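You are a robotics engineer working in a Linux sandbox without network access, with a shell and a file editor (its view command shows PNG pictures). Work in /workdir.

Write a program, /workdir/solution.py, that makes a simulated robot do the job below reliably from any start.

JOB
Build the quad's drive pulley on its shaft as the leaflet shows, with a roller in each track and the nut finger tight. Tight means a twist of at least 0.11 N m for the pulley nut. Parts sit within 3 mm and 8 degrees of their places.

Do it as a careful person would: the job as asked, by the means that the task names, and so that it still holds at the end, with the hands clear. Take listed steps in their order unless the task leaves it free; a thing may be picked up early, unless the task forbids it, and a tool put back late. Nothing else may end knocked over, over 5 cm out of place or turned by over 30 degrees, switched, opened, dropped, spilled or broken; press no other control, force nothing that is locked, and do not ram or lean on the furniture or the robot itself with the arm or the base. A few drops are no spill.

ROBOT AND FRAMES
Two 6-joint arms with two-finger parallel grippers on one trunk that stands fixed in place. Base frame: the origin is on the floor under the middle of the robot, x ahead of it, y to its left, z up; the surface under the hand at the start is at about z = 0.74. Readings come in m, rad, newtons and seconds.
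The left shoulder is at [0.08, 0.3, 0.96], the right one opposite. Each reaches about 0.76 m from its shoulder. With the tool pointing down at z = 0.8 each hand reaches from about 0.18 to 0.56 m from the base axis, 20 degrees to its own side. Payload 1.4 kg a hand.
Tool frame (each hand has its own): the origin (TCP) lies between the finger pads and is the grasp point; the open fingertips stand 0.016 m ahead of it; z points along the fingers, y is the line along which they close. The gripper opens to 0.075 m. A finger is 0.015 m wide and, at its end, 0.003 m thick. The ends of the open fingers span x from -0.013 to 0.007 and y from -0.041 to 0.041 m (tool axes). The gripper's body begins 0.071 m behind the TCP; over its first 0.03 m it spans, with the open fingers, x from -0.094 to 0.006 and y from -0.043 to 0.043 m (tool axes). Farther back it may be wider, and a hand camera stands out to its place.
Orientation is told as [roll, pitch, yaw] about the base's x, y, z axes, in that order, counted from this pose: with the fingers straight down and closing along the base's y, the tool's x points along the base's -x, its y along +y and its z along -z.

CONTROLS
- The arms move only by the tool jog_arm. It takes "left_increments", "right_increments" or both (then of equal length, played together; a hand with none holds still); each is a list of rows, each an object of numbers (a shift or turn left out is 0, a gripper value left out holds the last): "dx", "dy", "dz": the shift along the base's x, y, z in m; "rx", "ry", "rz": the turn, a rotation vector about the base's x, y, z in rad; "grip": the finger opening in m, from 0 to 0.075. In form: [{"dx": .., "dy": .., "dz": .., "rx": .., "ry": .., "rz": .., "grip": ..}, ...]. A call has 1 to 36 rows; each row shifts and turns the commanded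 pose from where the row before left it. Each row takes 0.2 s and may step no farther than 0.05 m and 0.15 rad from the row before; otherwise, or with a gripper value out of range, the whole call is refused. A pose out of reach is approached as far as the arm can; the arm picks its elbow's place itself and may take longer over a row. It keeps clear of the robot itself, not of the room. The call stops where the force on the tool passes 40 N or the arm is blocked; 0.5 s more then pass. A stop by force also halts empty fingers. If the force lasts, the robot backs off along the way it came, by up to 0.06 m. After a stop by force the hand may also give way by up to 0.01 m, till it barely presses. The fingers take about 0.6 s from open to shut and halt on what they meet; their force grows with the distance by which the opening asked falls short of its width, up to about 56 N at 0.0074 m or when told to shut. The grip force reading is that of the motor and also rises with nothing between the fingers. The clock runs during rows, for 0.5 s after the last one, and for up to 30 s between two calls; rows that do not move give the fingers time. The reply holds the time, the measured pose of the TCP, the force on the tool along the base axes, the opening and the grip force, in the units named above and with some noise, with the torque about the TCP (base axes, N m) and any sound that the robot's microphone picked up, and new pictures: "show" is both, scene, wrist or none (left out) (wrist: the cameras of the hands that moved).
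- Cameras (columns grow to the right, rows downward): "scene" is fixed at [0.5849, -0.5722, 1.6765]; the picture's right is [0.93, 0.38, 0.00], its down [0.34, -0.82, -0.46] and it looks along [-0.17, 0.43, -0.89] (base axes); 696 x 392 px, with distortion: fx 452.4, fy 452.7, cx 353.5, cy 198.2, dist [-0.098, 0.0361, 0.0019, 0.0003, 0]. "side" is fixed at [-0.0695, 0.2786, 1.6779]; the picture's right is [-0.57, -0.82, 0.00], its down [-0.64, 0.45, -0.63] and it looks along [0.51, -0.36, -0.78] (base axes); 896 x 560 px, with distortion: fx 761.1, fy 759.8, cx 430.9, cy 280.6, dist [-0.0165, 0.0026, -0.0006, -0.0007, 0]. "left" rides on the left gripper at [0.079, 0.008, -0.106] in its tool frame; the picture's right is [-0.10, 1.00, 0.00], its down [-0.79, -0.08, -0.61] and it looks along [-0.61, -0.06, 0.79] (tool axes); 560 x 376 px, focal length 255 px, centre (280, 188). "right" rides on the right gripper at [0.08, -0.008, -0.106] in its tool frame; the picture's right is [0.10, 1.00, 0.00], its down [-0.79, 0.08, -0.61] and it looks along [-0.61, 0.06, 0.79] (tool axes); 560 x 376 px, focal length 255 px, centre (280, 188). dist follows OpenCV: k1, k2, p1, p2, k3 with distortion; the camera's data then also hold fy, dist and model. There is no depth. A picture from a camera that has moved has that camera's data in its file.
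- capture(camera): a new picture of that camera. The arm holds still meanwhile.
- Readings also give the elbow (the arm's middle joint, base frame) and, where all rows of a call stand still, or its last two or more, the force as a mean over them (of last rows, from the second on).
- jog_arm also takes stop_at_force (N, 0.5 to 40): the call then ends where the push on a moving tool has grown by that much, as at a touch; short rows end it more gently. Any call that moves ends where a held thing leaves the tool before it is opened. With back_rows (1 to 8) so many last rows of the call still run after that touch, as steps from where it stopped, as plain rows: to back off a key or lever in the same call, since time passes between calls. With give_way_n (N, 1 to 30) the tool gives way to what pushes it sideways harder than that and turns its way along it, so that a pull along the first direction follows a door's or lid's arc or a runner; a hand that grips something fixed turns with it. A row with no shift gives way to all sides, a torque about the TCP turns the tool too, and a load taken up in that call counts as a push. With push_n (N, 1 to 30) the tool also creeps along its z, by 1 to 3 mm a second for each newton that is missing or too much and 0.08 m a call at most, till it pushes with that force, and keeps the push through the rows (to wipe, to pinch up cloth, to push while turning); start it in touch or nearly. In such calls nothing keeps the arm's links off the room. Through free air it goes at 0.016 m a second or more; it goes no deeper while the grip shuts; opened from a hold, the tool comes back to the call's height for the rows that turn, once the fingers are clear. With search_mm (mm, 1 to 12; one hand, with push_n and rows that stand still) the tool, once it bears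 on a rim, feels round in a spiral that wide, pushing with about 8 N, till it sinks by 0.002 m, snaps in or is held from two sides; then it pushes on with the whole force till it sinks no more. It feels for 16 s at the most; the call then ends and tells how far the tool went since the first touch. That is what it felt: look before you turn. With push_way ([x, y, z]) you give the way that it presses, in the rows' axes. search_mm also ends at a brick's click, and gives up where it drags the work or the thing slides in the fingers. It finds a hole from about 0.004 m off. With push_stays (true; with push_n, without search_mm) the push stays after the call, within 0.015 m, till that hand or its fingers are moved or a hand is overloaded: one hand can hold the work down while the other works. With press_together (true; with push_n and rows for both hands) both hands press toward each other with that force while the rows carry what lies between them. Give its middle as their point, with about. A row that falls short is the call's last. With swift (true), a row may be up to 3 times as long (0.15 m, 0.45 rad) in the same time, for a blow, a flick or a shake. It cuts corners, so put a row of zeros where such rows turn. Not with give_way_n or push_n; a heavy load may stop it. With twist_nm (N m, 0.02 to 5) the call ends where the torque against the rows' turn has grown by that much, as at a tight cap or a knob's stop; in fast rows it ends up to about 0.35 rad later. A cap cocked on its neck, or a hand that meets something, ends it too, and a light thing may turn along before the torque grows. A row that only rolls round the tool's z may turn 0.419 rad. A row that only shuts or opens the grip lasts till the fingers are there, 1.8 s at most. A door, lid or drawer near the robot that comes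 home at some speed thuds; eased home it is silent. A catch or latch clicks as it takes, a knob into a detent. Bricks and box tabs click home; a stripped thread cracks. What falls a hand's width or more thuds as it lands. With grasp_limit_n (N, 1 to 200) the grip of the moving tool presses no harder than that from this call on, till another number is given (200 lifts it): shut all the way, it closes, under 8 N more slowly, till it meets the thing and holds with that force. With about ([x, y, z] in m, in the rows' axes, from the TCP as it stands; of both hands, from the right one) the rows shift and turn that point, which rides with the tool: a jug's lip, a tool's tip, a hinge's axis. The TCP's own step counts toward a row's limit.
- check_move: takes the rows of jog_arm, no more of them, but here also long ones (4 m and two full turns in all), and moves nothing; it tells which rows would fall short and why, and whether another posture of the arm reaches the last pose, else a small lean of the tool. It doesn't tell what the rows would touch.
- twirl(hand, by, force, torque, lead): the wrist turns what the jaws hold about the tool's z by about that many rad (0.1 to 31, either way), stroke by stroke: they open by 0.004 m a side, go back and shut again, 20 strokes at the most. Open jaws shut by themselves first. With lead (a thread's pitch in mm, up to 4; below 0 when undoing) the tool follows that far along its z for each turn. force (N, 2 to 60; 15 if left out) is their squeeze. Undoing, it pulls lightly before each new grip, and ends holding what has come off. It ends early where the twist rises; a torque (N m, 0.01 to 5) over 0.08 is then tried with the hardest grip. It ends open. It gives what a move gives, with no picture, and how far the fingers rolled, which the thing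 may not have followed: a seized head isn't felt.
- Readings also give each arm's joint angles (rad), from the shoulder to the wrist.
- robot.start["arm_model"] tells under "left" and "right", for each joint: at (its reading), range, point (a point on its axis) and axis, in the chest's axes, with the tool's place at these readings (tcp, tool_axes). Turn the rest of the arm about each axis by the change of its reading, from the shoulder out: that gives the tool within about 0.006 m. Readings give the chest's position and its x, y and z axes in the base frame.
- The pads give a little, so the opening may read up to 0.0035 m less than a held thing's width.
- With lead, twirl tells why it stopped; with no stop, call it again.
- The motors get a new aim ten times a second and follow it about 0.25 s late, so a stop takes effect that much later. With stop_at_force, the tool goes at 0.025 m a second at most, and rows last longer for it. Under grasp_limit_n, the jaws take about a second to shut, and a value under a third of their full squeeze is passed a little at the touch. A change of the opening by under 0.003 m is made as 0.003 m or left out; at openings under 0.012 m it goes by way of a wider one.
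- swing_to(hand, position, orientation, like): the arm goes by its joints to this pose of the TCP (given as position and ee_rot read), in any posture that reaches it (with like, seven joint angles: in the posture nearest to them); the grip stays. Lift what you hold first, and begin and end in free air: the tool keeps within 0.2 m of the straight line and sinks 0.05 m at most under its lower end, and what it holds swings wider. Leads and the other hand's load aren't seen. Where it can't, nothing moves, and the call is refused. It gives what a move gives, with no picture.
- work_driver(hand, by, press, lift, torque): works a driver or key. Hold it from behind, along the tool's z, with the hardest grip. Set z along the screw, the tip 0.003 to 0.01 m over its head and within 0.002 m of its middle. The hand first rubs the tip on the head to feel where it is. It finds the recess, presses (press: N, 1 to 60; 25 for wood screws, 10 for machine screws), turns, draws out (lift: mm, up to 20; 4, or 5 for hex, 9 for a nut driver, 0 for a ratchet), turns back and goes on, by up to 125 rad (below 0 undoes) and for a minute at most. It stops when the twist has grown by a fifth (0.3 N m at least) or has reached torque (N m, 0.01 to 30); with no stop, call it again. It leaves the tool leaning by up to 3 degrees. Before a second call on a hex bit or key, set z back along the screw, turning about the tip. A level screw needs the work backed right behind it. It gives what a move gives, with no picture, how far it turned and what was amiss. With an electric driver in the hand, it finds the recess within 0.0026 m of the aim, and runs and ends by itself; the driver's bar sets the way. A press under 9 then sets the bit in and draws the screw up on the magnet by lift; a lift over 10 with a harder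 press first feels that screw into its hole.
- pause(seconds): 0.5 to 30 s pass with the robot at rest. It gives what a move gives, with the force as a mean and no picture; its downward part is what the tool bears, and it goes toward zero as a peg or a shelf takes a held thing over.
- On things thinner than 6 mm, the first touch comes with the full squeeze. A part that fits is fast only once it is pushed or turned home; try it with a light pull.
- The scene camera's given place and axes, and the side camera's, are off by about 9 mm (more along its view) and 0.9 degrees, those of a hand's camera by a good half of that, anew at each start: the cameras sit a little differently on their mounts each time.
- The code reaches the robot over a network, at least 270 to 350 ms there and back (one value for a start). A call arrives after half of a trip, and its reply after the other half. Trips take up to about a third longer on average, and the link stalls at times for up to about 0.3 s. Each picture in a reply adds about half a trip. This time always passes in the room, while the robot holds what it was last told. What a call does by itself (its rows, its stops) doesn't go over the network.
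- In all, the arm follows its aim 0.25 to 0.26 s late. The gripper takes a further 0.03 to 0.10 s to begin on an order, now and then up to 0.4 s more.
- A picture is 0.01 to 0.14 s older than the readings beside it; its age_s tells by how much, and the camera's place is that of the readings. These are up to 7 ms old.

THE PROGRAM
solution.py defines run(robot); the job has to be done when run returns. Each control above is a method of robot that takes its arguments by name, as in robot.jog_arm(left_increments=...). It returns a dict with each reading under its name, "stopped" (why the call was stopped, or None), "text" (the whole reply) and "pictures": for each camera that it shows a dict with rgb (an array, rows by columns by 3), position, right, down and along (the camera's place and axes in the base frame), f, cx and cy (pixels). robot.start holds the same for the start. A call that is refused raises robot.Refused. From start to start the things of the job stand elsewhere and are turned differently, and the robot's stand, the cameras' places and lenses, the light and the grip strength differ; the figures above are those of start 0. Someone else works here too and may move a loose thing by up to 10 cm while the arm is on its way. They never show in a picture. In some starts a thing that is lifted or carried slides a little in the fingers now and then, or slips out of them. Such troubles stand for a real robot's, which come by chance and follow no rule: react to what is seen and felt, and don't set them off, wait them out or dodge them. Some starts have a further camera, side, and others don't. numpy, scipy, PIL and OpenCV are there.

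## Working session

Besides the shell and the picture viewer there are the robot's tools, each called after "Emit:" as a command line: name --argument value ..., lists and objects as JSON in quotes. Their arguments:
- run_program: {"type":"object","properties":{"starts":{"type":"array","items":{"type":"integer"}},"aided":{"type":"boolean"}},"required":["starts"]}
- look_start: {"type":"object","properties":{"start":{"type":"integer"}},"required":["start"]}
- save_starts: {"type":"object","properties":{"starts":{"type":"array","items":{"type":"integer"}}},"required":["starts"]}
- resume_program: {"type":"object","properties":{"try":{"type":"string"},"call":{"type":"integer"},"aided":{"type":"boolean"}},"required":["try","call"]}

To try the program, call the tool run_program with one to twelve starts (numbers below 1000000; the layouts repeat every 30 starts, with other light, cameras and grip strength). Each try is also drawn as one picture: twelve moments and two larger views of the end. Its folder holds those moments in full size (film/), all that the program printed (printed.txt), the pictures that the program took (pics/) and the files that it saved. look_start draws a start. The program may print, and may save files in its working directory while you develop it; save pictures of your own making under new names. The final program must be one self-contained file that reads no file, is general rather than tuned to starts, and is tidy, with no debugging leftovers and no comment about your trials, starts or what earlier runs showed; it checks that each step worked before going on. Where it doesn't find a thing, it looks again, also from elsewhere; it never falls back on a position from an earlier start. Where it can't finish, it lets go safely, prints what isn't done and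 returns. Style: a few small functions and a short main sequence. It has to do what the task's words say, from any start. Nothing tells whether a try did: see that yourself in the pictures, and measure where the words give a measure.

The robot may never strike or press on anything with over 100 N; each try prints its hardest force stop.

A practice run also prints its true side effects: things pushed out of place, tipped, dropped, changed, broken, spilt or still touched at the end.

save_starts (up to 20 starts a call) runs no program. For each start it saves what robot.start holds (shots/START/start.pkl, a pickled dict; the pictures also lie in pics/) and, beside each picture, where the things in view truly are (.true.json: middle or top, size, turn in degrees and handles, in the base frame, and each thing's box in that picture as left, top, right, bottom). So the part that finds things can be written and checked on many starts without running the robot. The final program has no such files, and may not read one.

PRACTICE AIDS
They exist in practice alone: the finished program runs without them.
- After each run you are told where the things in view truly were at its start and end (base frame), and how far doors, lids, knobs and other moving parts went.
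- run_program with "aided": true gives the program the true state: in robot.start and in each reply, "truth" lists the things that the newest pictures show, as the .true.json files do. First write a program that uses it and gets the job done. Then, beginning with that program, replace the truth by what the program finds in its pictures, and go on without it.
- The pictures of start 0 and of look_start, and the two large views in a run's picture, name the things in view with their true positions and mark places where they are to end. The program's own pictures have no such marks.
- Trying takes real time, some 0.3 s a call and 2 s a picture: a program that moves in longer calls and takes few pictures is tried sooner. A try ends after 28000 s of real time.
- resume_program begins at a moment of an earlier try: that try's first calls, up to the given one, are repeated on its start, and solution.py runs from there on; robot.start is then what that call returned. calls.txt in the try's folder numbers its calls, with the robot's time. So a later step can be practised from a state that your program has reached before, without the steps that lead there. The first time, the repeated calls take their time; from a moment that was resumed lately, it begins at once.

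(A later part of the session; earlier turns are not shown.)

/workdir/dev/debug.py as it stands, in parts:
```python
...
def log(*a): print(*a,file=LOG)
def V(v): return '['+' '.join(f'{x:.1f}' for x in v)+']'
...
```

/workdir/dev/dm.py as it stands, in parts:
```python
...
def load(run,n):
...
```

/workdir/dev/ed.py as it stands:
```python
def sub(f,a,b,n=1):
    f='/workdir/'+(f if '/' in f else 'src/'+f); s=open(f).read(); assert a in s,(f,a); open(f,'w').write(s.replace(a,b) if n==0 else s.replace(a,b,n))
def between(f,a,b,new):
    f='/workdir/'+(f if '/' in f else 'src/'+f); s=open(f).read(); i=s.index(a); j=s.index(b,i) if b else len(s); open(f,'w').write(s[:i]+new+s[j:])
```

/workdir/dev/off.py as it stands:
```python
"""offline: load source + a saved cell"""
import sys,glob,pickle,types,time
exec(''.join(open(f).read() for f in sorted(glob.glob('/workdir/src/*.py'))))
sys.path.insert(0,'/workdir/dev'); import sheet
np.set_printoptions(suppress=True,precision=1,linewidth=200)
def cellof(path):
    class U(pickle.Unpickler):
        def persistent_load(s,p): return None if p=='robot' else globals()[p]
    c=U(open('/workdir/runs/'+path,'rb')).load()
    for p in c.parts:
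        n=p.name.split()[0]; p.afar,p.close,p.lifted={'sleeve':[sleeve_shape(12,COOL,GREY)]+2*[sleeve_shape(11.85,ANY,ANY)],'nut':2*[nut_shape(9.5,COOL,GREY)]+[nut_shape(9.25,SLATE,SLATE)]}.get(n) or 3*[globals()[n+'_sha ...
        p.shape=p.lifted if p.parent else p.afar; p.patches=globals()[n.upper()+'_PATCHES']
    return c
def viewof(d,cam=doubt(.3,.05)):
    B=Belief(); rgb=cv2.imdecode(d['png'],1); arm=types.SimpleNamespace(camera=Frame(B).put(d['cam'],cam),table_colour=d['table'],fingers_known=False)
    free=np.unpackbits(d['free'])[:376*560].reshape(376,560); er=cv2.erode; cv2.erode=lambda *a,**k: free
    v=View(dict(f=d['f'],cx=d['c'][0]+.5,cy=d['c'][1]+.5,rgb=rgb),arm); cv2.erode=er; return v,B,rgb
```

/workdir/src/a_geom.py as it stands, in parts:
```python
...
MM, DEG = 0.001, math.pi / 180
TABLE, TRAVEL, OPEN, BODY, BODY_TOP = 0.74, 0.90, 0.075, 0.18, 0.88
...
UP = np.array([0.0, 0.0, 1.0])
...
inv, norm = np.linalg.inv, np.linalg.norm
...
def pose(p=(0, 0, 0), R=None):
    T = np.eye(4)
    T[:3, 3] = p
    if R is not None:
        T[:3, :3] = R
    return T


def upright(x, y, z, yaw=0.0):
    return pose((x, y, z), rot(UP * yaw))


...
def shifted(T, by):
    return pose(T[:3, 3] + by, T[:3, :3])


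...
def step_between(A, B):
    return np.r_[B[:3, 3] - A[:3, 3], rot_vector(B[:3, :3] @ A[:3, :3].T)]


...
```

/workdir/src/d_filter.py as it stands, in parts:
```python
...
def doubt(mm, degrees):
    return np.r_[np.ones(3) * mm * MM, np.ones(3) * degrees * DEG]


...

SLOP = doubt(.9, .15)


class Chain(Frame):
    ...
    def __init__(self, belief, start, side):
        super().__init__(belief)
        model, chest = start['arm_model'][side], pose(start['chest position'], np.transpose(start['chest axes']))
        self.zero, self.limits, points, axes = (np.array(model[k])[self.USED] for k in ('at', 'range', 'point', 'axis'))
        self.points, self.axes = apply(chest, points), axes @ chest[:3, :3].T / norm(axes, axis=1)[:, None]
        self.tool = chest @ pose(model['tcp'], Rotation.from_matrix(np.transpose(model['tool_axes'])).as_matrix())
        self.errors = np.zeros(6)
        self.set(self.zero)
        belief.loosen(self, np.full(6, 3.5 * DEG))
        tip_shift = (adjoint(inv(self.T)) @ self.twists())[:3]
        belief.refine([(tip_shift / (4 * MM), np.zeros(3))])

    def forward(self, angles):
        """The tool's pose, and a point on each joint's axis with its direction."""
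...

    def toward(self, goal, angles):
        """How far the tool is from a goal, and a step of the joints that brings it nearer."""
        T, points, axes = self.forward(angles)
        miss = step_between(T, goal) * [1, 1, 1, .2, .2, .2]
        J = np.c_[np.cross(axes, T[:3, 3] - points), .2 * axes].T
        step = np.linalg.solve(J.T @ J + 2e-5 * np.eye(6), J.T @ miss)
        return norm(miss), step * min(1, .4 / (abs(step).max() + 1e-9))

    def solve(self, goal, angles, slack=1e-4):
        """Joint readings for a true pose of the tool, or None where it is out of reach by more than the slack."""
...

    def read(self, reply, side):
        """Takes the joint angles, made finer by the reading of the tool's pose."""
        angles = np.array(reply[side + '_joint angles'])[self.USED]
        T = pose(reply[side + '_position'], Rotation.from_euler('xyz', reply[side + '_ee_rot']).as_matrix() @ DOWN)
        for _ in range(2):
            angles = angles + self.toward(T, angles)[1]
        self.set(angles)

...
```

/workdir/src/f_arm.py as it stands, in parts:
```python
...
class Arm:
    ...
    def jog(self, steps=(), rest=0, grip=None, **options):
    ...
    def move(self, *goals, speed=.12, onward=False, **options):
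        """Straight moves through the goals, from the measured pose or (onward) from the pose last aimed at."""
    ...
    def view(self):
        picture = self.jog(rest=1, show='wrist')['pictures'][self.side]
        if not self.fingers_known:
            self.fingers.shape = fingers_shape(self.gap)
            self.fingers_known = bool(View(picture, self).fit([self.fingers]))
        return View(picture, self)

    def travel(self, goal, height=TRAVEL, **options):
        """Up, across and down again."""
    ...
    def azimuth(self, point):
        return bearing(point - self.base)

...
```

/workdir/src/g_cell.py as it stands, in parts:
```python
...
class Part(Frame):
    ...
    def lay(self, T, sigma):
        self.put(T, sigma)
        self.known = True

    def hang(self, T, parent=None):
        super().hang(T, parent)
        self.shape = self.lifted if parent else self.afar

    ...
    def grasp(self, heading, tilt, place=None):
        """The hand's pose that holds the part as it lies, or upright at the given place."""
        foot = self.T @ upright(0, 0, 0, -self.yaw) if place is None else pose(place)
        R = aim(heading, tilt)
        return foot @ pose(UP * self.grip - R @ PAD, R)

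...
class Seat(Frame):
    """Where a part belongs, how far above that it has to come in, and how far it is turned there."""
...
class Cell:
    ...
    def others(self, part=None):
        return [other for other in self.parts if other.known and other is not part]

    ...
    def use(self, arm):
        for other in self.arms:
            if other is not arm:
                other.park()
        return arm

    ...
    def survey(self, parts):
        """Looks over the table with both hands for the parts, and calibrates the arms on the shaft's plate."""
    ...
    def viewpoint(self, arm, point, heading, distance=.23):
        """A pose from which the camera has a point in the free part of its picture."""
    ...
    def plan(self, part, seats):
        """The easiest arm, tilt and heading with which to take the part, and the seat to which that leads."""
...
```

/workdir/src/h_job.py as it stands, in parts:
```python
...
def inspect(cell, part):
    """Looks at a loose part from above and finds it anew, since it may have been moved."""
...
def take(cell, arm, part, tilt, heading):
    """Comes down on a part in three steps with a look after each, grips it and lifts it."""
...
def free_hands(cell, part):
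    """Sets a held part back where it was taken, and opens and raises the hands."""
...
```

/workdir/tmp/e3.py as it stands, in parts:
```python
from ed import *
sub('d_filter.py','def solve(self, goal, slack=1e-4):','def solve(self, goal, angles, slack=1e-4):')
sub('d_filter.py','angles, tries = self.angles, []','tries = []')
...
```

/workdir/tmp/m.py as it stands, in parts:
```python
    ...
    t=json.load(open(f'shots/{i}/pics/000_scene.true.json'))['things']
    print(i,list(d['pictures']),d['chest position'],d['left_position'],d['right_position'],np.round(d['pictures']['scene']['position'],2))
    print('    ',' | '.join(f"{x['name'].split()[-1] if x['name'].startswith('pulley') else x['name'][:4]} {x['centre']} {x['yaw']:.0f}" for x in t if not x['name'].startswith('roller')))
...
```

View /workdir/runs/042_start51/film.png

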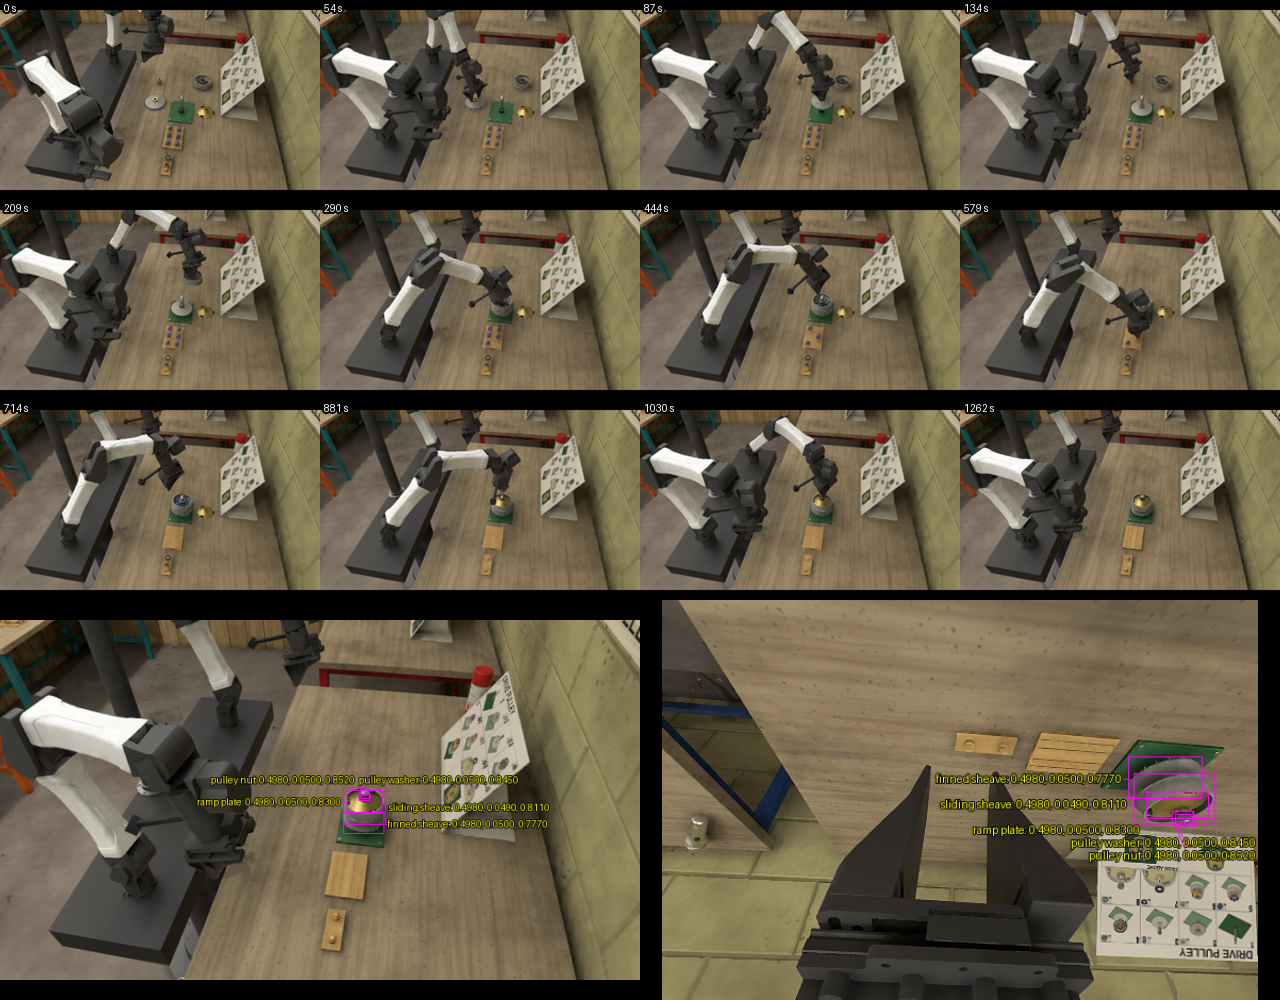

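```bash
cd /workdir && grep -n "^PLAN fin" -A22 runs/042_start40/log.txt | cut -c1-250 | sed -n '1p;12,23p'; sed -n '34,36p' runs/042_start40/calls.txt | cut -c1-300; echo; dev/lc 042_start53 'PLAN sliding' 1,62 | cut -c1-170 | grep -v "take" 
```

```text
24:PLAN finned sheave [619.3 24.2 740.0] left [35.0 -26.3 -29.7]
35-31 52s l build/take d[0.0 0.0 0.0] lag[0.2 0.3 -0.6 -0.3 -0.0 -0.1] Fz-1 Tz0.02 g29.1/58 
36-32 54s l take/settle d[-0.4 0.2 24.9] lag[-6.3 3.3 -14.5 1.1 2.1 0.2] Fz-0 Tz0.00 g29.1/58 finn[127.6 26.4 10.8] 2.2 
37-33 55s l take/settle d[6.3 -3.4 14.6] lag[-1.3 1.1 -5.2 0.3 0.6 -0.1] Fz-2 Tz0.03 g29.1/58 finn[134.0 23.5 19.7] 0.4 
38-  v15 c34 take/watch: fin 0.51 [133.6 23.9 18.5] l1.1 err[-9.5 -0.5 1.5] t1
39-35 59s l bring/travel d[-14.7 7.3 123.8] lag[0.0 0.0 0.0 -0.0 0.0 -0.0] Fz-2 Tz-0.02 g29.1/58 finn[115.1 32.8 135.4] 2.0 stopped in row 6 (left hand): the arm was blocked; the commanded pose is now the measured one
40-36 60s l bring/travel d[-69.6 54.9 10.3]rz7 lag[-1.2 0.7 -7.2 1.1 1.9 -0.2] Fz-1 Tz-0.07 g29.1/58 finn[46.1 87.4 141.2] 2.2 
41-  v16 c37 line_up/watch: fin 0.49 [43.5 87.6 130.6] l3.7 err[-49.9 18.9 -62.4] t6
42-38 64s l bring/line_up d[-48.4 -87.4 16.3]rz-11 lag[4.0 0.7 17.4 -2.2 -2.8 0.4] Fz0 Tz0.06 g29.1/58 finn[6.6 -1.2 162.9] 3.6 
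43-  v17 c39 line_up/watch: fin 0.51 [6.5 -1.2 162.6] l3.5 err[-11.6 -3.0 3.6] t4
44-40 66s l bring/line_up d[-3.8 -0.6 -24.9] lag[-0.6 0.7 3.4 -0.3 -0.4 0.1] Fz-4 Tz-0.01 g29.1/58 finn[-0.1 0.4 141.5] 0.5 
45-  v18 c41 line_up/watch: sha 0.53[484.9 0.7] | fin 0.50 [-1.3 4.4 140.3] l0.2 err[-13.4 1.2 1.3] t1
46-42 68s l lower/line_up d[1.5 -4.7 -9.0] lag[-0.3 1.2 -1.7 0.1 0.3 0.1] Fz-0 Tz0.05 g29.1/59 finn[-0.5 1.2 129.6] 0.3 
34 55.9 s jog_arm
35 58.7 s jog_arm
36 60.1 s jog_arm

PLAN sliding sheave [606.6 157.3 740.2] left [35.0 -14.6 -27.1]
147 l bring/travel d[-0.1 0 127.0] L[6.8 -1.1 -1.4] Fz-5 g32.3/54 slid[57.9 162.7 147.2] 0.4 
148 l bring/travel d[-8.2 -63.1 1.0] L[-0.1 -1.4 10.3] Fz-6 g32.3/54 slid[49.7 97.0 158.9] 1.1 
  v36 c149 line_up/watch: sli 0.30 [48.2 95.2 158.4] l1.0 y84.3 err[4.9 -5.8 0.4] t1 y175.0
150 l bring/line_up d[-45.5 -94.2 -12.0]rz-10 L[1.8 3.7 -0.2] Fz-6 g32.3/54 slid[2.4 4.2 146.4] 0.3 
  v37 c151 line_up/watch: sli 0.38 [2.8 5.1 144.6] l0.3 y75.0 err[3.8 -5.9 0.6] t1 y166.0
152 l bring/line_up d[-2.8 -4.9 -6.5] L[-0.3 3.4 -6.9] Fz-7 g32.3/54 slid[-0.6 3.7 131.2] 0.8 
  v38 c153 line_up/watch: sha 0.00[552.9 -6.9] | sli 0.38 [-1.0 3.0 131.5] l0.9 y74.6 err[4.1 -6.1 0.5] t1 y166.0
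154 l lower/line_up d[0.6 -2.5 -0.4] L[1.6 -0.4 1.7] Fz-3 g32.3/54 slid[1.6 -0.5 133.0] 0.2 
  v39 c155 line_up/watch: sha 0.00[552.9 -6.9] | sli 0.38 [1.6 -0.7 132.7] l0.1 y74.2 err[4.5 -6.5 0.7] t0 y165.0
156 l lower/line_up d[-1.6 0.6 -6.5] L[-1.7 0.2 -5.0] Fz-2 g32.3/54 slid[-1.7 0.4 121.2] 0.4 
157 l lower d[1.6 -0.2 1.9] L[-1.4 -0.3 0.3] Fz-7 g32.3/54 slid[-1.4 -0.4 123.5] 0.1 
158 l lower d[-0.4 0.2 -5.0] L[0 -0.9 3.7] Fz-3 g32.3/54 slid[-0.2 -0.8 122.0] 0.3 
159 l lower d[-1.0 0.6 -5.0] L[-0.6 -1.0 2.7] Fz-2 g32.3/54 slid[-1.9 -0.2 116.0] 0.2 
160 l lower d[0.3 -0.2 -5.1] L[-0.9 -0.2 2.2] Fz-4 g32.3/54 slid[-1.9 0.4 110.5] 0.2 
161 l lower d[0.2 -0.1 -5.0] L[-0.7 -0.5 3.1] Fz-4 g32.6/17 slid[-1.4 -0.1 106.4] 0.5 
162 l lower d[-0.3 0.2 -5.0] L[-0.5 0.9 2.7] Fz-3 g32.6/18 slid[-1.4 1.5 101.0] 0.5 
163 l lower d[0.1 -0.1 -5.0] L[-0.7 -0.8 6.1] Fz-2 g32.6/18 slid[-1.4 -0.4 99.5] 0.7 
164 l lower d[-1.0 0.6 -5.0] L[-0.9 -0.2 5.0] Fz-3 g32.6/18 slid[-2.6 0.9 93.4] 0.7 
165 l lower d[0.3 -0.2 -5.0] L[-0.6 -0.5 7.7] Fz-3 g32.6/18 slid[-1.9 0.3 91.1] 0.9 
166 l lower d[-0.8 0.5 -5.0] L[0.2 -1.2 8.8] Fz-3 g32.6/18 slid[-1.6 0 87.3] 1.3 
167 l lower d[-0.4 0.2 -5.0] L[0.9 -0.8 10.0] Fz-3 g32.6/18 slid[-1.2 0.6 83.5] 1.3 
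168 l lower d[-0.4 0.2 -5.0] L[1.0 -1.4 10.1] Fz-2 g32.6/18 slid[-1.3 0 78.6] 1.7 
169 l lower d[0 0 -5.0] L[0.5 -2.1 11.8] Fz-2 g32.6/18 slid[-1.7 -0.6 75.4] 1.9 
170 l lower d[-0.5 0.3 -5.0] L[1.9 -1.1 14.9] Fz-3 g32.6/18 slid[-0.7 0.6 73.5] 2.1 
171 l lower/wriggle d[-0.7 0.4 0] L[1.7 -2.7 9.0] Fz-3 g32.6/18 slid[-1.4 -0.7 67.7] 2.3 
172 l lower d[2.9 -1.8 0] L[-0.3 0.1 10.8] Fz-4 g32.6/18 slid[-0.9 0.6 69.3] 1.7 
173 l lower/wriggle d[-1.7 1.0 0] L[1.3 -0.6 9.4] Fz-5 g32.6/18 slid[-0.9 0.8 67.9] 1.9 
174 l lower d[1.6 -1.0 0] L[-0.3 -0.1 9.6] Fz-3 g32.6/18 slid[-1.2 0.5 68.1] 1.4 
175 l lower/wriggle d[-1.2 0.8 0] L[1.3 -0.5 9.9] Fz-3 g32.6/18 slid[-0.6 0.9 68.4] 1.5 
176 l lower d[1.1 -0.7 0] L[-0.2 -0.3 9.1] Fz-4 g32.6/18 slid[-1.1 0.4 67.6] 1.5 
177 l lower/wriggle d[-1.0 0.6 0] L[1.0 -1.7 5.1] Fz-5 g32.6/18 slid[-0.7 -0.4 63.6] 1.6 
178 l lower d[2.4 -1.5 0] L[-1.0 0.8 5.0] Fz-4 g32.6/18 slid[-0.4 0.8 63.5] 1.4 
179 l lower d[-1.5 0.9 -5.0] L[0.8 0.3 10.1] Fz-4 g32.6/18 slid[0.1 1.1 63.5] 1.6 
180 l lower/wriggle d[-1.2 0.7 0] L[0.9 -1.2 8.3] Fz-3 g32.6/18 slid[-0.9 0.1 61.8] 2.0 
181 l lower d[1.7 -1.0 0] L[-0.5 -0.1 10.8] Fz-4 g32.6/18 slid[-0.8 0.3 64.3] 1.7 
182 l lower/wriggle d[-1.9 1.2 0] L[1.5 -1.4 5.2] Fz-4 g32.6/17 slid[-1.0 0.2 58.7] 1.4 
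183 l lower d[2.9 -1.8 0] L[-1.4 0.4 6.9] Fz-3 g32.6/18 slid[-1.1 0.2 60.4] 1.2 
184 l lower/wriggle d[-1.7 1.0 0] L[0.1 -1.4 4.4] Fz-4 g32.6/18 slid[-1.0 -0.4 57.9] 1.4 
185 l lower d[1.9 -1.2 0] L[-1.7 0.2 4.2] Fz-5 g32.6/18 slid[-1.1 0.1 57.5] 1.1 
186 l lower d[-1.4 0.9 -5.0] L[-0.4 -0.5 7.9] Fz-3 g32.6/18 slid[-1.1 0.2 56.3] 1.2 
187 l lower d[0.7 -0.4 5.1] L[-1.1 0.2 3.7] Fz-5 g32.6/17 slid[-1.2 0.6 57.2] 1.1 
188 l build/let_go d[0 0 0] L[7.3 -5.4 18.9] Fz-1 g46.6/0 
189 l behold/travel d[0 0 46.6] L[2.4 -2.4 6.9] Fz-3 g46.6/0 
190 l behold/travel d[-62.8 31.3 47.9] L[2.4 -0.1 0] Fz-2 g46.6/0 
  v40 c191 let_go/behold: sha 0.36[552.8 -6.8] | sli 0.43 [-0.4 -0.1 51.8] l0.1 y73.4 err[5.4 -6.9 -0.3] t0 y164.0
SAVED roller 191
```

```bash
cd /workdir && dev/vs 042_start40 None 3 0.5 15 16 17; ls runs/042_start40/film; grep -c blocked runs/04*/log.txt runs/038*/log.txt | grep -v ":0"; python - <<'E'
import pickle,numpy as np
np.set_printoptions(suppress=True,precision=3)
for n in (15,16,17):
    d=pickle.load(open(f'/workdir/runs/042_start40/d{n:03d}.pkl','rb'))
    print(n,d['cam'][:3,3],d['T'][:3,3],[(t['centre'],t['tilt']) for t in d['truth'] if 'finned' in t['name']])
E
ls runs/042_start40/pics | sed -n '25,40p' | tr '\n' ' '
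```

```text
00_0s.png
01_48s.png
02_82s.png
03_131s.png
04_202s.png
05_281s.png
06_435s.png
07_566s.png
08_698s.png
09_863s.png
10_1012s.png
11_1230s.png
runs/042_start40/log.txt:1
15 [0.501 0.09  0.844] [0.619 0.025 0.759] [([0.629, 0.025, 0.772], 1)]
16 [0.408 0.138 0.963] [0.529 0.088 0.871] [([0.58, 0.069, 0.948], 6)]
17 [0.373 0.076 0.978] [ 0.492 -0.001  0.903] [([0.503, 0.003, 0.914], 4)]
026_left.json 026_left.png 031_left.json 031_left.png 033_left.json 033_left.png 035_left.json 035_left.png 043_left.json 043_left.png 047_left.json 047_left.png 049_left.json 049_left.png 052_left.json 052_left.png 
```

View /workdir/tmp/a.png

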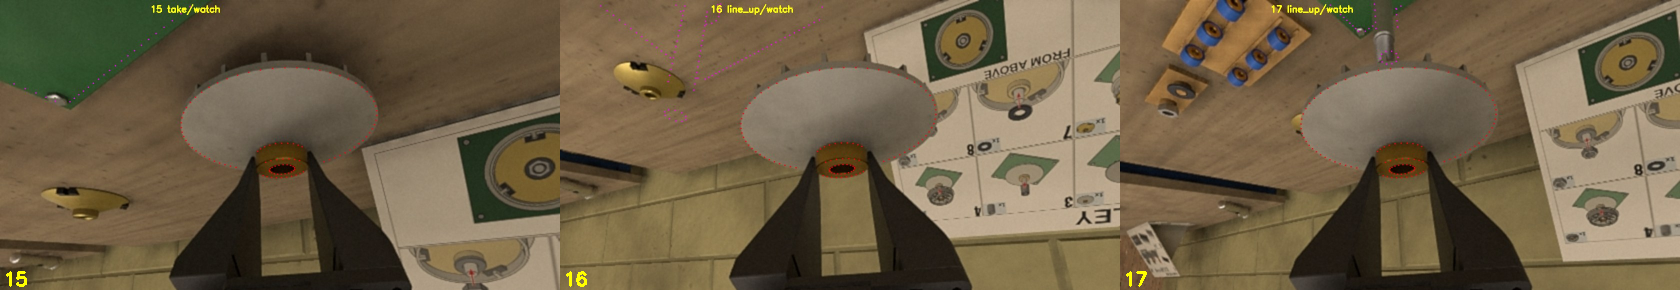

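```bash
cd /workdir && for n in 033 035 043; do python -c "
import json;d=json.load(open('runs/042_start40/pics/${n}_left.json'));print({k:d[k] for k in d if k in('position','along','age_s')})"; done; sed -n '33,40p' runs/042_start40/calls.txt; python - <<'E'
exec(open('/workdir/dev/off.py').read())
np.set_printoptions(precision=3)
for n in (15,16,17):
    d=pickle.load(open(f'/workdir/runs/042_start40/d{n:03d}.pkl','rb')); print(d['cam'][:3,3],d['cam'][:3,2])
c=cellof('042_start40/cell_18.pkl'); a=c.arms[1]; print(a.chain.errors/DEG, a.chain.limits/DEG)
fin=c.finned
for z in (0.02,0.08,.12,.14,.16):
    g=fin.grasp(-26.3*DEG,35*DEG,np.array([.619,.024,.74+z])); q=a.chain.solve(g,a.home,.03); print(z,q/DEG)
E
ls runs/042_start40/pics | head -20 | tr '\n' ' '
```

```text
{'position': [0.5218, 0.0749, 0.8522], 'along': [0.841, -0.5088, -0.1839], 'age_s': 0.051}
{'position': [0.5203, 0.077, 0.8336], 'along': [0.84, -0.5069, -0.1932], 'age_s': 0.027}
{'position': [0.5189, 0.0815, 0.8448], 'along': [0.8335, -0.5108, -0.2106], 'age_s': 0.036}
33 54.9 s jog_arm
34 55.9 s jog_arm
35 58.7 s jog_arm
36 60.1 s jog_arm
37 61.2 s jog_arm
38 63.7 s jog_arm
39 64.7 s jog_arm
40 66.2 s jog_arm
[0.501 0.09  0.844] [ 0.825 -0.472 -0.311]
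[0.408 0.138 0.963] [ 0.858 -0.37  -0.357]
[0.373 0.076 0.978] [ 0.808 -0.538 -0.239]
000_left.json 000_left.png 000_right.json 000_right.png 000_scene.json 000_scene.png 000_side.json 000_side.png 002_right.json 002_right.png 005_right.json 005_right.png 007_right.json 007_right.png 010_right.json 010_right.png 014_left.json 014_left.png 017_left.json 017_left.png Traceback (most recent call last):
  File "<stdin>", line 5, in <module>
  File "<string>", line 9, in cellof
FileNotFoundError: [Errno 2] No such file or directory: '/workdir/runs/042_start40/cell_18.pkl'
```

```bash
cd /workdir && ls runs/042_start40/cell*|tr '\n' ' '; for n in 043 047 049 052; do python -c "
import json;d=json.load(open('runs/042_start40/pics/${n}_left.json'));print($n,{k:d[k] for k in d if k in('position','along','age_s')})"; done; python - <<'E'
exec(open('/workdir/dev/off.py').read())
np.set_printoptions(precision=1)
c=cellof(sorted(glob.glob('/workdir/runs/042_start40/cell_*.pkl'),key=lambda f:int(f.split('_')[-1][:-4]))[0][14:]); a=c.arms[1]; print(a.chain.errors/DEG, (a.chain.limits/DEG).tolist())
fin=c.finned
for z in (0.02,0.08,.12,.14,.16):
    g=fin.grasp(-26.3*DEG,35*DEG,np.array([.619,.024,.74+z])); q=a.chain.solve(g,a.home,.03); print(z,q/DEG)
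import pickle
s=pickle.load(open('/workdir/shots/10/start.pkl','rb')); print(s['arm_model']['left'])
E
```

```text
runs/042_start40/cell_122.pkl runs/042_start40/cell_17.pkl runs/042_start40/cell_173.pkl runs/042_start40/cell_214.pkl runs/042_start40/cell_268.pkl runs/042_start40/cell_319.pkl runs/042_start40/cell_359.pkl runs/042_start40/cell_421.pkl runs/042_start40/cell_485.pkl runs/042_start40/cell_528.pkl runs/042_start40/cell_569.pkl runs/042_start40/cell_72.pkl runs/042_start40/cell_771.pkl [-0.5  1.2 -0.3  4.5  0.4  1.4] [[-148.00015510244782, 173.00002257739104], [-88.00001479634801, 118.0000849493979], [2.0001956628017035, 175.00021824019274], [-88.00001479634801, 88.00001479634801], [2.0001956628017035, 178.00022525549772], [-118.0000849493979, 118.0000849493979]]
0.02 [26.8 67.9 43.1 28.7 89.6 -1.4]
0.08 [26.8 66.9 31.4 41.4 89.6 -1.4]
0.12 [26.8 67.  22.4 49.6 89.6 -1.4]
0.14 [26.8 62.3 27.9 48.  89.6 -1.4]
0.16 [26.8 68.9 10.1 60.4 89.6 -1.4]
{'at': [0.7737, 0.32097, 0.0, 1.28352, 1.47027, 1.57376, 0.77178], 'range': [[-2.58309, 3.01942], [-1.53589, 2.05949], [0.0, 0.0], [0.03491, 3.05433], [-1.53589, 1.53589], [0.03491, 3.10669], [-2.05949, 2.05949]], 'point': [[0.06, 0.3, -0.0409], [0.0743, 0.286, 0.0], [0.0743, 0.286, 0.0], [0.1339, 0.2278, 0.2505], [0.3105, 0.0553, 0.3023], [0.3422, 0.0243, 0.2311], [0.3158, 0.0503, 0.1932]], 'axis': [[0.0, 0.0, -1.0], [0.6988, 0.7153, 0.0], [0.0, 0.0, 0.0], [0.6988, 0.7153, 0.0], [0.6988, 0.7153, 0.0], [0.7137, -0.6972, 0.067], [-0.05, 0.0447, 0.9978]], 'slides': [False, False, False, False, False, False, False], 'tcp': [0.2784, 0.0445, 0.0603], 'tool_axes': [[-0.9987, 0.0008, -0.0501], [0.003, 0.999, -0.0446], [0.05, -0.0447, -0.9978]]}  File "<string>", line 2
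    import json;d=json.load(open('runs/042_start40/pics/043_left.json'));print(043,{k:d[k] for k in d if k in('position','along','age_s')})
                                                                               ^
SyntaxError: leading zeros in decimal integer literals are not permitted; use an 0o prefix for octal integers
  File "<string>", line 2
    import json;d=json.load(open('runs/042_start40/pics/047_left.json'));print(047,{k:d[k] for k in d if k in('position','along','age_s')})
                                                                               ^
SyntaxError: leading zeros in decimal integer literals are not permitted; use an 0o prefix for octal integers
  File "<string>", line 2
    import json;d=json.load(open('runs/042_start40/pics/049_left.json'));print(049,{k:d[k] for k in d if k in('position','along','age_s')})
                                                                               ^
SyntaxError: leading zeros in decimal integer literals are not permitted; use an 0o prefix for octal integers
  File "<string>", line 2
    import json;d=json.load(open('runs/042_start40/pics/052_left.json'));print(052,{k:d[k] for k in d if k in('position','along','age_s')})
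                                                                               ^
SyntaxError: leading zeros in decimal integer literals are not permitted; use an 0o prefix for octal integers
```

```bash
cd /workdir && for n in 043 047 049 052; do python -c "
import json;d=json.load(open('runs/042_start40/pics/${n}_left.json'));print('$n',{k:d[k] for k in d if k in('position','along','age_s')})"; done
```

```text
043 {'position': [0.5189, 0.0815, 0.8448], 'along': [0.8335, -0.5108, -0.2106], 'age_s': 0.036}
047 {'position': [0.4221, 0.1328, 0.9605], 'along': [0.8737, -0.4106, -0.261], 'age_s': 0.05}
049 {'position': [0.3865, 0.0676, 0.9777], 'along': [0.806, -0.5753, -0.1397], 'age_s': 0.04}
052 {'position': [0.384, 0.0691, 0.9634], 'along': [0.7913, -0.5808, -0.1908], 'age_s': 0.049}
```

```bash
cd /workdir && cat > tmp/el.py <<'E'
exec(open('/workdir/dev/off.py').read())
import re
rows=[]
for run in sorted(glob.glob('runs/041*')+glob.glob('runs/042*')):
    c=cellof(sorted(glob.glob(run+'/cell_*.pkl'),key=lambda f:int(f.split('_')[-1][:-4]))[-1][5:])
    for l in open(run+'/log.txt'):
        m=re.match(r'PLAN (\D+) \[(.*?)\] (\w+) \[(.*?)\]',l)
        if not m: continue
        p=[q for q in c.parts if q.name==m[1]][0]; a=[q for q in c.arms if q.side==m[3]][0]; pl=np.array(m[2].split(),float)/1000; t,h,h2=np.array(m[4].split(),float)*DEG
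        out=[]
        for place,hd in ((pl,h),(pl+.045*UP,h),(np.r_[pl[:2],.888],h),(c.shaft.place+UP*p.seat,h2),(c.shaft.place+UP*.148,h2)):
            q=a.chain.solve(p.grasp(hd,t,place),a.home); out.append(q[2]/DEG if q is not None else -1)
        rows.append((min(out),run[5:],m[1],round(t/DEG),np.round(out)))
for r in sorted(rows,key=lambda r:r[0])[:32]: print(*r[1:])
E
python tmp/el.py
```

```text
041_start33 sliding sheave 30 [57. 53. -1. 84. 70.]
041_start33 roller 35 [112. 110.  99.  44.  -1.]
041_start33 roller 30 [118. 115. 104.  40.  -1.]
041_start34 roller 30 [82. 80. 66. 45. -1.]
041_start34 roller 30 [111. 109.  97.  45.  -1.]
041_start34 roller 30 [95. 92. 80. 45. -1.]
041_start34 roller 30 [92. 89. 77. 45. -1.]
041_start34 roller 30 [100.  97.  86.  45.  -1.]
041_start34 roller 30 [105. 103.  91.  45.  -1.]
041_start36 sliding sheave 35 [ 53.  49.  -1. 104.  92.]
041_start39 ramp plate 30 [54. 50. -1. 67. 53.]
041_start41 roller 35 [110. 108.  97.  34.  -1.]
041_start41 roller 35 [121. 119. 108.  40.  -1.]
041_start41 ramp plate 45 [45. 42. -1. 86. 77.]
041_start42 roller 30 [108. 105.  94.  38.  -1.]
041_start42 ramp plate 35 [47. 43. -1. 97. 88.]
041_start44 sleeve 40 [44. 39. -1. 99. 88.]
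041_start44 sleeve 55 [45. 44. -1. 81. 72.]
041_start44 ramp plate 50 [ 47.  46.  -1. 108. 101.]
041_start45 roller 30 [98. 96. 84. 48. -1.]
041_start45 roller 30 [106. 104.  93.  47.  -1.]
041_start45 ramp plate 50 [ 42.  40.  -1. 100.  93.]
041_start46 ramp plate 50 [33. 31. -1. 92. 84.]
041_start50 roller 30 [75. 72. 57. 18. -1.]
041_start50 roller 35 [90. 88. 77. 21. -1.]
041_start50 roller 30 [97. 95. 83. 35. -1.]
041_start50 roller 30 [88. 86. 73. 35. -1.]
041_start50 roller 30 [90. 87. 75. 35. -1.]
041_start50 roller 30 [103. 100.  89.  35.  -1.]
042_start35 ramp plate 35 [44. 40. -1. 68. 55.]
042_start40 finned sheave 35 [45. 40. -1. 95. 81.]
042_start49 sliding sheave 25 [48. 43. -1. 91. 78.]
```

```bash
cd /workdir && PYTHONPATH=dev python - <<'E'
from ed import *
between('d_filter.py','    def toward(self, goal, angles):','    def read(self, reply, side):','''    def toward(self, goal, angles, blocked=np.zeros(6)):
        """How far the tool is from a goal, and a step of the joints toward it. Blocked gives the signs ruled out."""
        T, points, axes = self.forward(angles)
        miss = step_between(T, goal) * [1, 1, 1, .2, .2, .2]
        J = np.c_[np.cross(axes, T[:3, 3] - points), .2 * axes].T
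        for _ in range(2):
            step = np.linalg.solve(J.T @ J + 2e-5 * np.eye(6), J.T @ miss)
            J = J * (step * blocked <= 0)
        return norm(miss), step * min(1, .4 / (abs(step).max() + 1e-9))

    def solve(self, goal, angles, slack=1e-4):
        """Joint readings for a true pose of the tool, or None where it is out of reach by more than the slack."""
        low, high = self.limits.T
        for _ in range(30):
            angles = np.clip(angles, low, high)
            miss, step = self.toward(goal, angles + self.errors, 1 * (angles == high) - (angles == low))
            if norm(step) < 5e-5:
                break
            angles = angles + step
        return angles if miss < slack else None

''')
sub('d_filter.py','''        self.errors = np.zeros(6)
''','''        self.limits += .04, -.04
        self.limits[2, 0] = LEAST_BEND
        self.errors = np.zeros(6)
''')
sub('d_filter.py',"SLOP = doubt(.9, .15)\n","SLOP = doubt(.9, .15)\nLEAST_BEND = 28 * DEG  # An elbow that is stretched further is hard to steer.\n")
E
cat > tmp/el2.py <<'E'
exec(open('/workdir/dev/off.py').read())
c=cellof('042_start40/cell_17.pkl'); a=c.arms[1]; a.chain.limits+=.04,-.04; a.chain.limits[2,0]=LEAST_BEND
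for z in (0.02,0.08,.10,.12,.14,.16,.2,.25):
    g=c.finned.grasp(-26.3*DEG,35*DEG,np.array([.619,.024,.74+z])); t=time.time(); q=a.chain.solve(g,a.home,.05)
    print(z,q/DEG,step_between(a.chain.forward(q+a.chain.errors)[0],g)/doubt(1,1),f'{time.time()-t:.3f}s')
rng=np.random.default_rng(0); n=0; bad=0
for _ in range(400):
    q=rng.uniform([-60,0,30,-60,40,-90],[70,90,150,80,140,90])*DEG; T=a.chain.forward(q+a.chain.errors)[0]
    if T[2,2]<-.5 and T[2,3]>.74: n+=1; bad+=a.chain.solve(T,a.home) is None
print(n,bad)
E
python tmp/el2.py
```

```text
0.02 [26.8 67.9 43.1 28.7 89.6 -1.4] [ 0. -0.  0.  0.  0. -0.] 0.003s
0.08 [26.8 66.9 31.3 41.5 89.6 -1.4] [ 0. -0.  0.  0.  0. -0.] 0.002s
0.1 [26.8 66.4 28.  44.9 89.6 -1.4] [ 1.1 -0.5  0.3  0.2  0.4 -0. ] 0.002s
0.12 [26.8 64.3 28.  46.1 89.6 -1.4] [ 3.  -1.5  1.1  0.5  1.1 -0. ] 0.002s
0.14 [26.8 62.3 28.  47.3 89.6 -1.4] [ 5.2 -2.6  2.1  0.9  1.9 -0. ] 0.002s
0.16 [26.8 60.3 28.  48.3 89.6 -1.4] [ 7.5 -3.7  3.3  1.4  2.8 -0. ] 0.002s
0.2 [26.8 56.4 28.  49.9 89.6 -1.4] [12.5 -6.2  6.7  2.4  4.8 -0. ] 0.002s
0.25 [26.8 51.7 28.  51.3 89.6 -1.4] [19.3 -9.5 12.6  3.9  7.8 -0. ] 0.002s
115 0
```

```bash
cd /workdir && cat > dev/drop.py <<'E'

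def run(robot):
    try:
        cell=Cell(robot); rng=np.random.default_rng(int(abs(robot.start['left_position'][0])*1e5))
        cell.survey([cell.finned, cell.sleeve, cell.sliding, cell.rollers[0], cell.ramp, cell.washer, cell.nut]); tray=cell.rollers[0].T
        for k,part in enumerate([cell.nut,cell.washer,cell.rollers[0],cell.rollers[1],cell.sleeve,cell.ramp,cell.sliding,cell.finned]):
            try:
                if part in cell.rollers: part.lay(tray,doubt(20,0))
                inspect(cell,part)
                way=cell.plan(part,[Seat(cell.shaft, upright(0, 0, .09, a * DEG), .03) for a in range(0,360,15)]); arm,tilt,heading,seat=way
                take(cell,cell.use(arm),part,tilt,heading); p0=part.place
                f=rng.uniform(0,1.6); up=min(1,f)*(.888-p0[2]); side=max(0,f-1)*(cell.shaft.place-p0)*(1,1,0)
                arm.move(shifted(arm.hand.T,UP*up),shifted(arm.hand.T,UP*up+side)); p1=part.place
                arm.jog(rest=6,grip=arm.gap+.004); part.hang(part.T); part.known=False
                arm.travel(cell.viewpoint(arm,np.r_[p1[:2],TABLE],arm.azimuth(p1),.27)); v=arm.view()
                t=[t for t in DBG['truth'] if part.name in t['name'] and not any(norm(np.subtract(t['centre'],s['centre']))<.002 for s in robot.start['truth'] if 'roller' in s['name'])]
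                t=min(t,key=lambda t:norm((t['centre']-p1)[:2])) if t else None
                log('DROP',part.name,f'from {(p1[2]-TABLE)*1000:.0f} aside {norm(side)*1000:.0f}',t and (V((t['centre']-p1*(1,1,0))*1000),'tilt',t['tilt']))
                pickle.dump(dict(png=cv2.imencode('.png',DBG['rgb'])[1],cam=v.camera.T,f=v.focal,c=v.centre,free=np.packbits(v.free),table=arm.table_colour,name=part.name,T=pose(p1),all=[(b.name,b.T) for b in cell.others()],truth=DBG['truth'],mine=t),open(f'drop{k}.pkl','wb'))
                if t: part.lay(upright(*t['centre'][:2],TABLE),doubt(20,0))
            except (Trouble,TypeError) as e: log('SKIP',part.name,e); free_hands(cell,part)
    except Exception: log(traceback.format_exc()); print(traceback.format_exc().split('\n')[-2])
E
dev/mk dev/drop.py
```

```text
1355 solution.py
```

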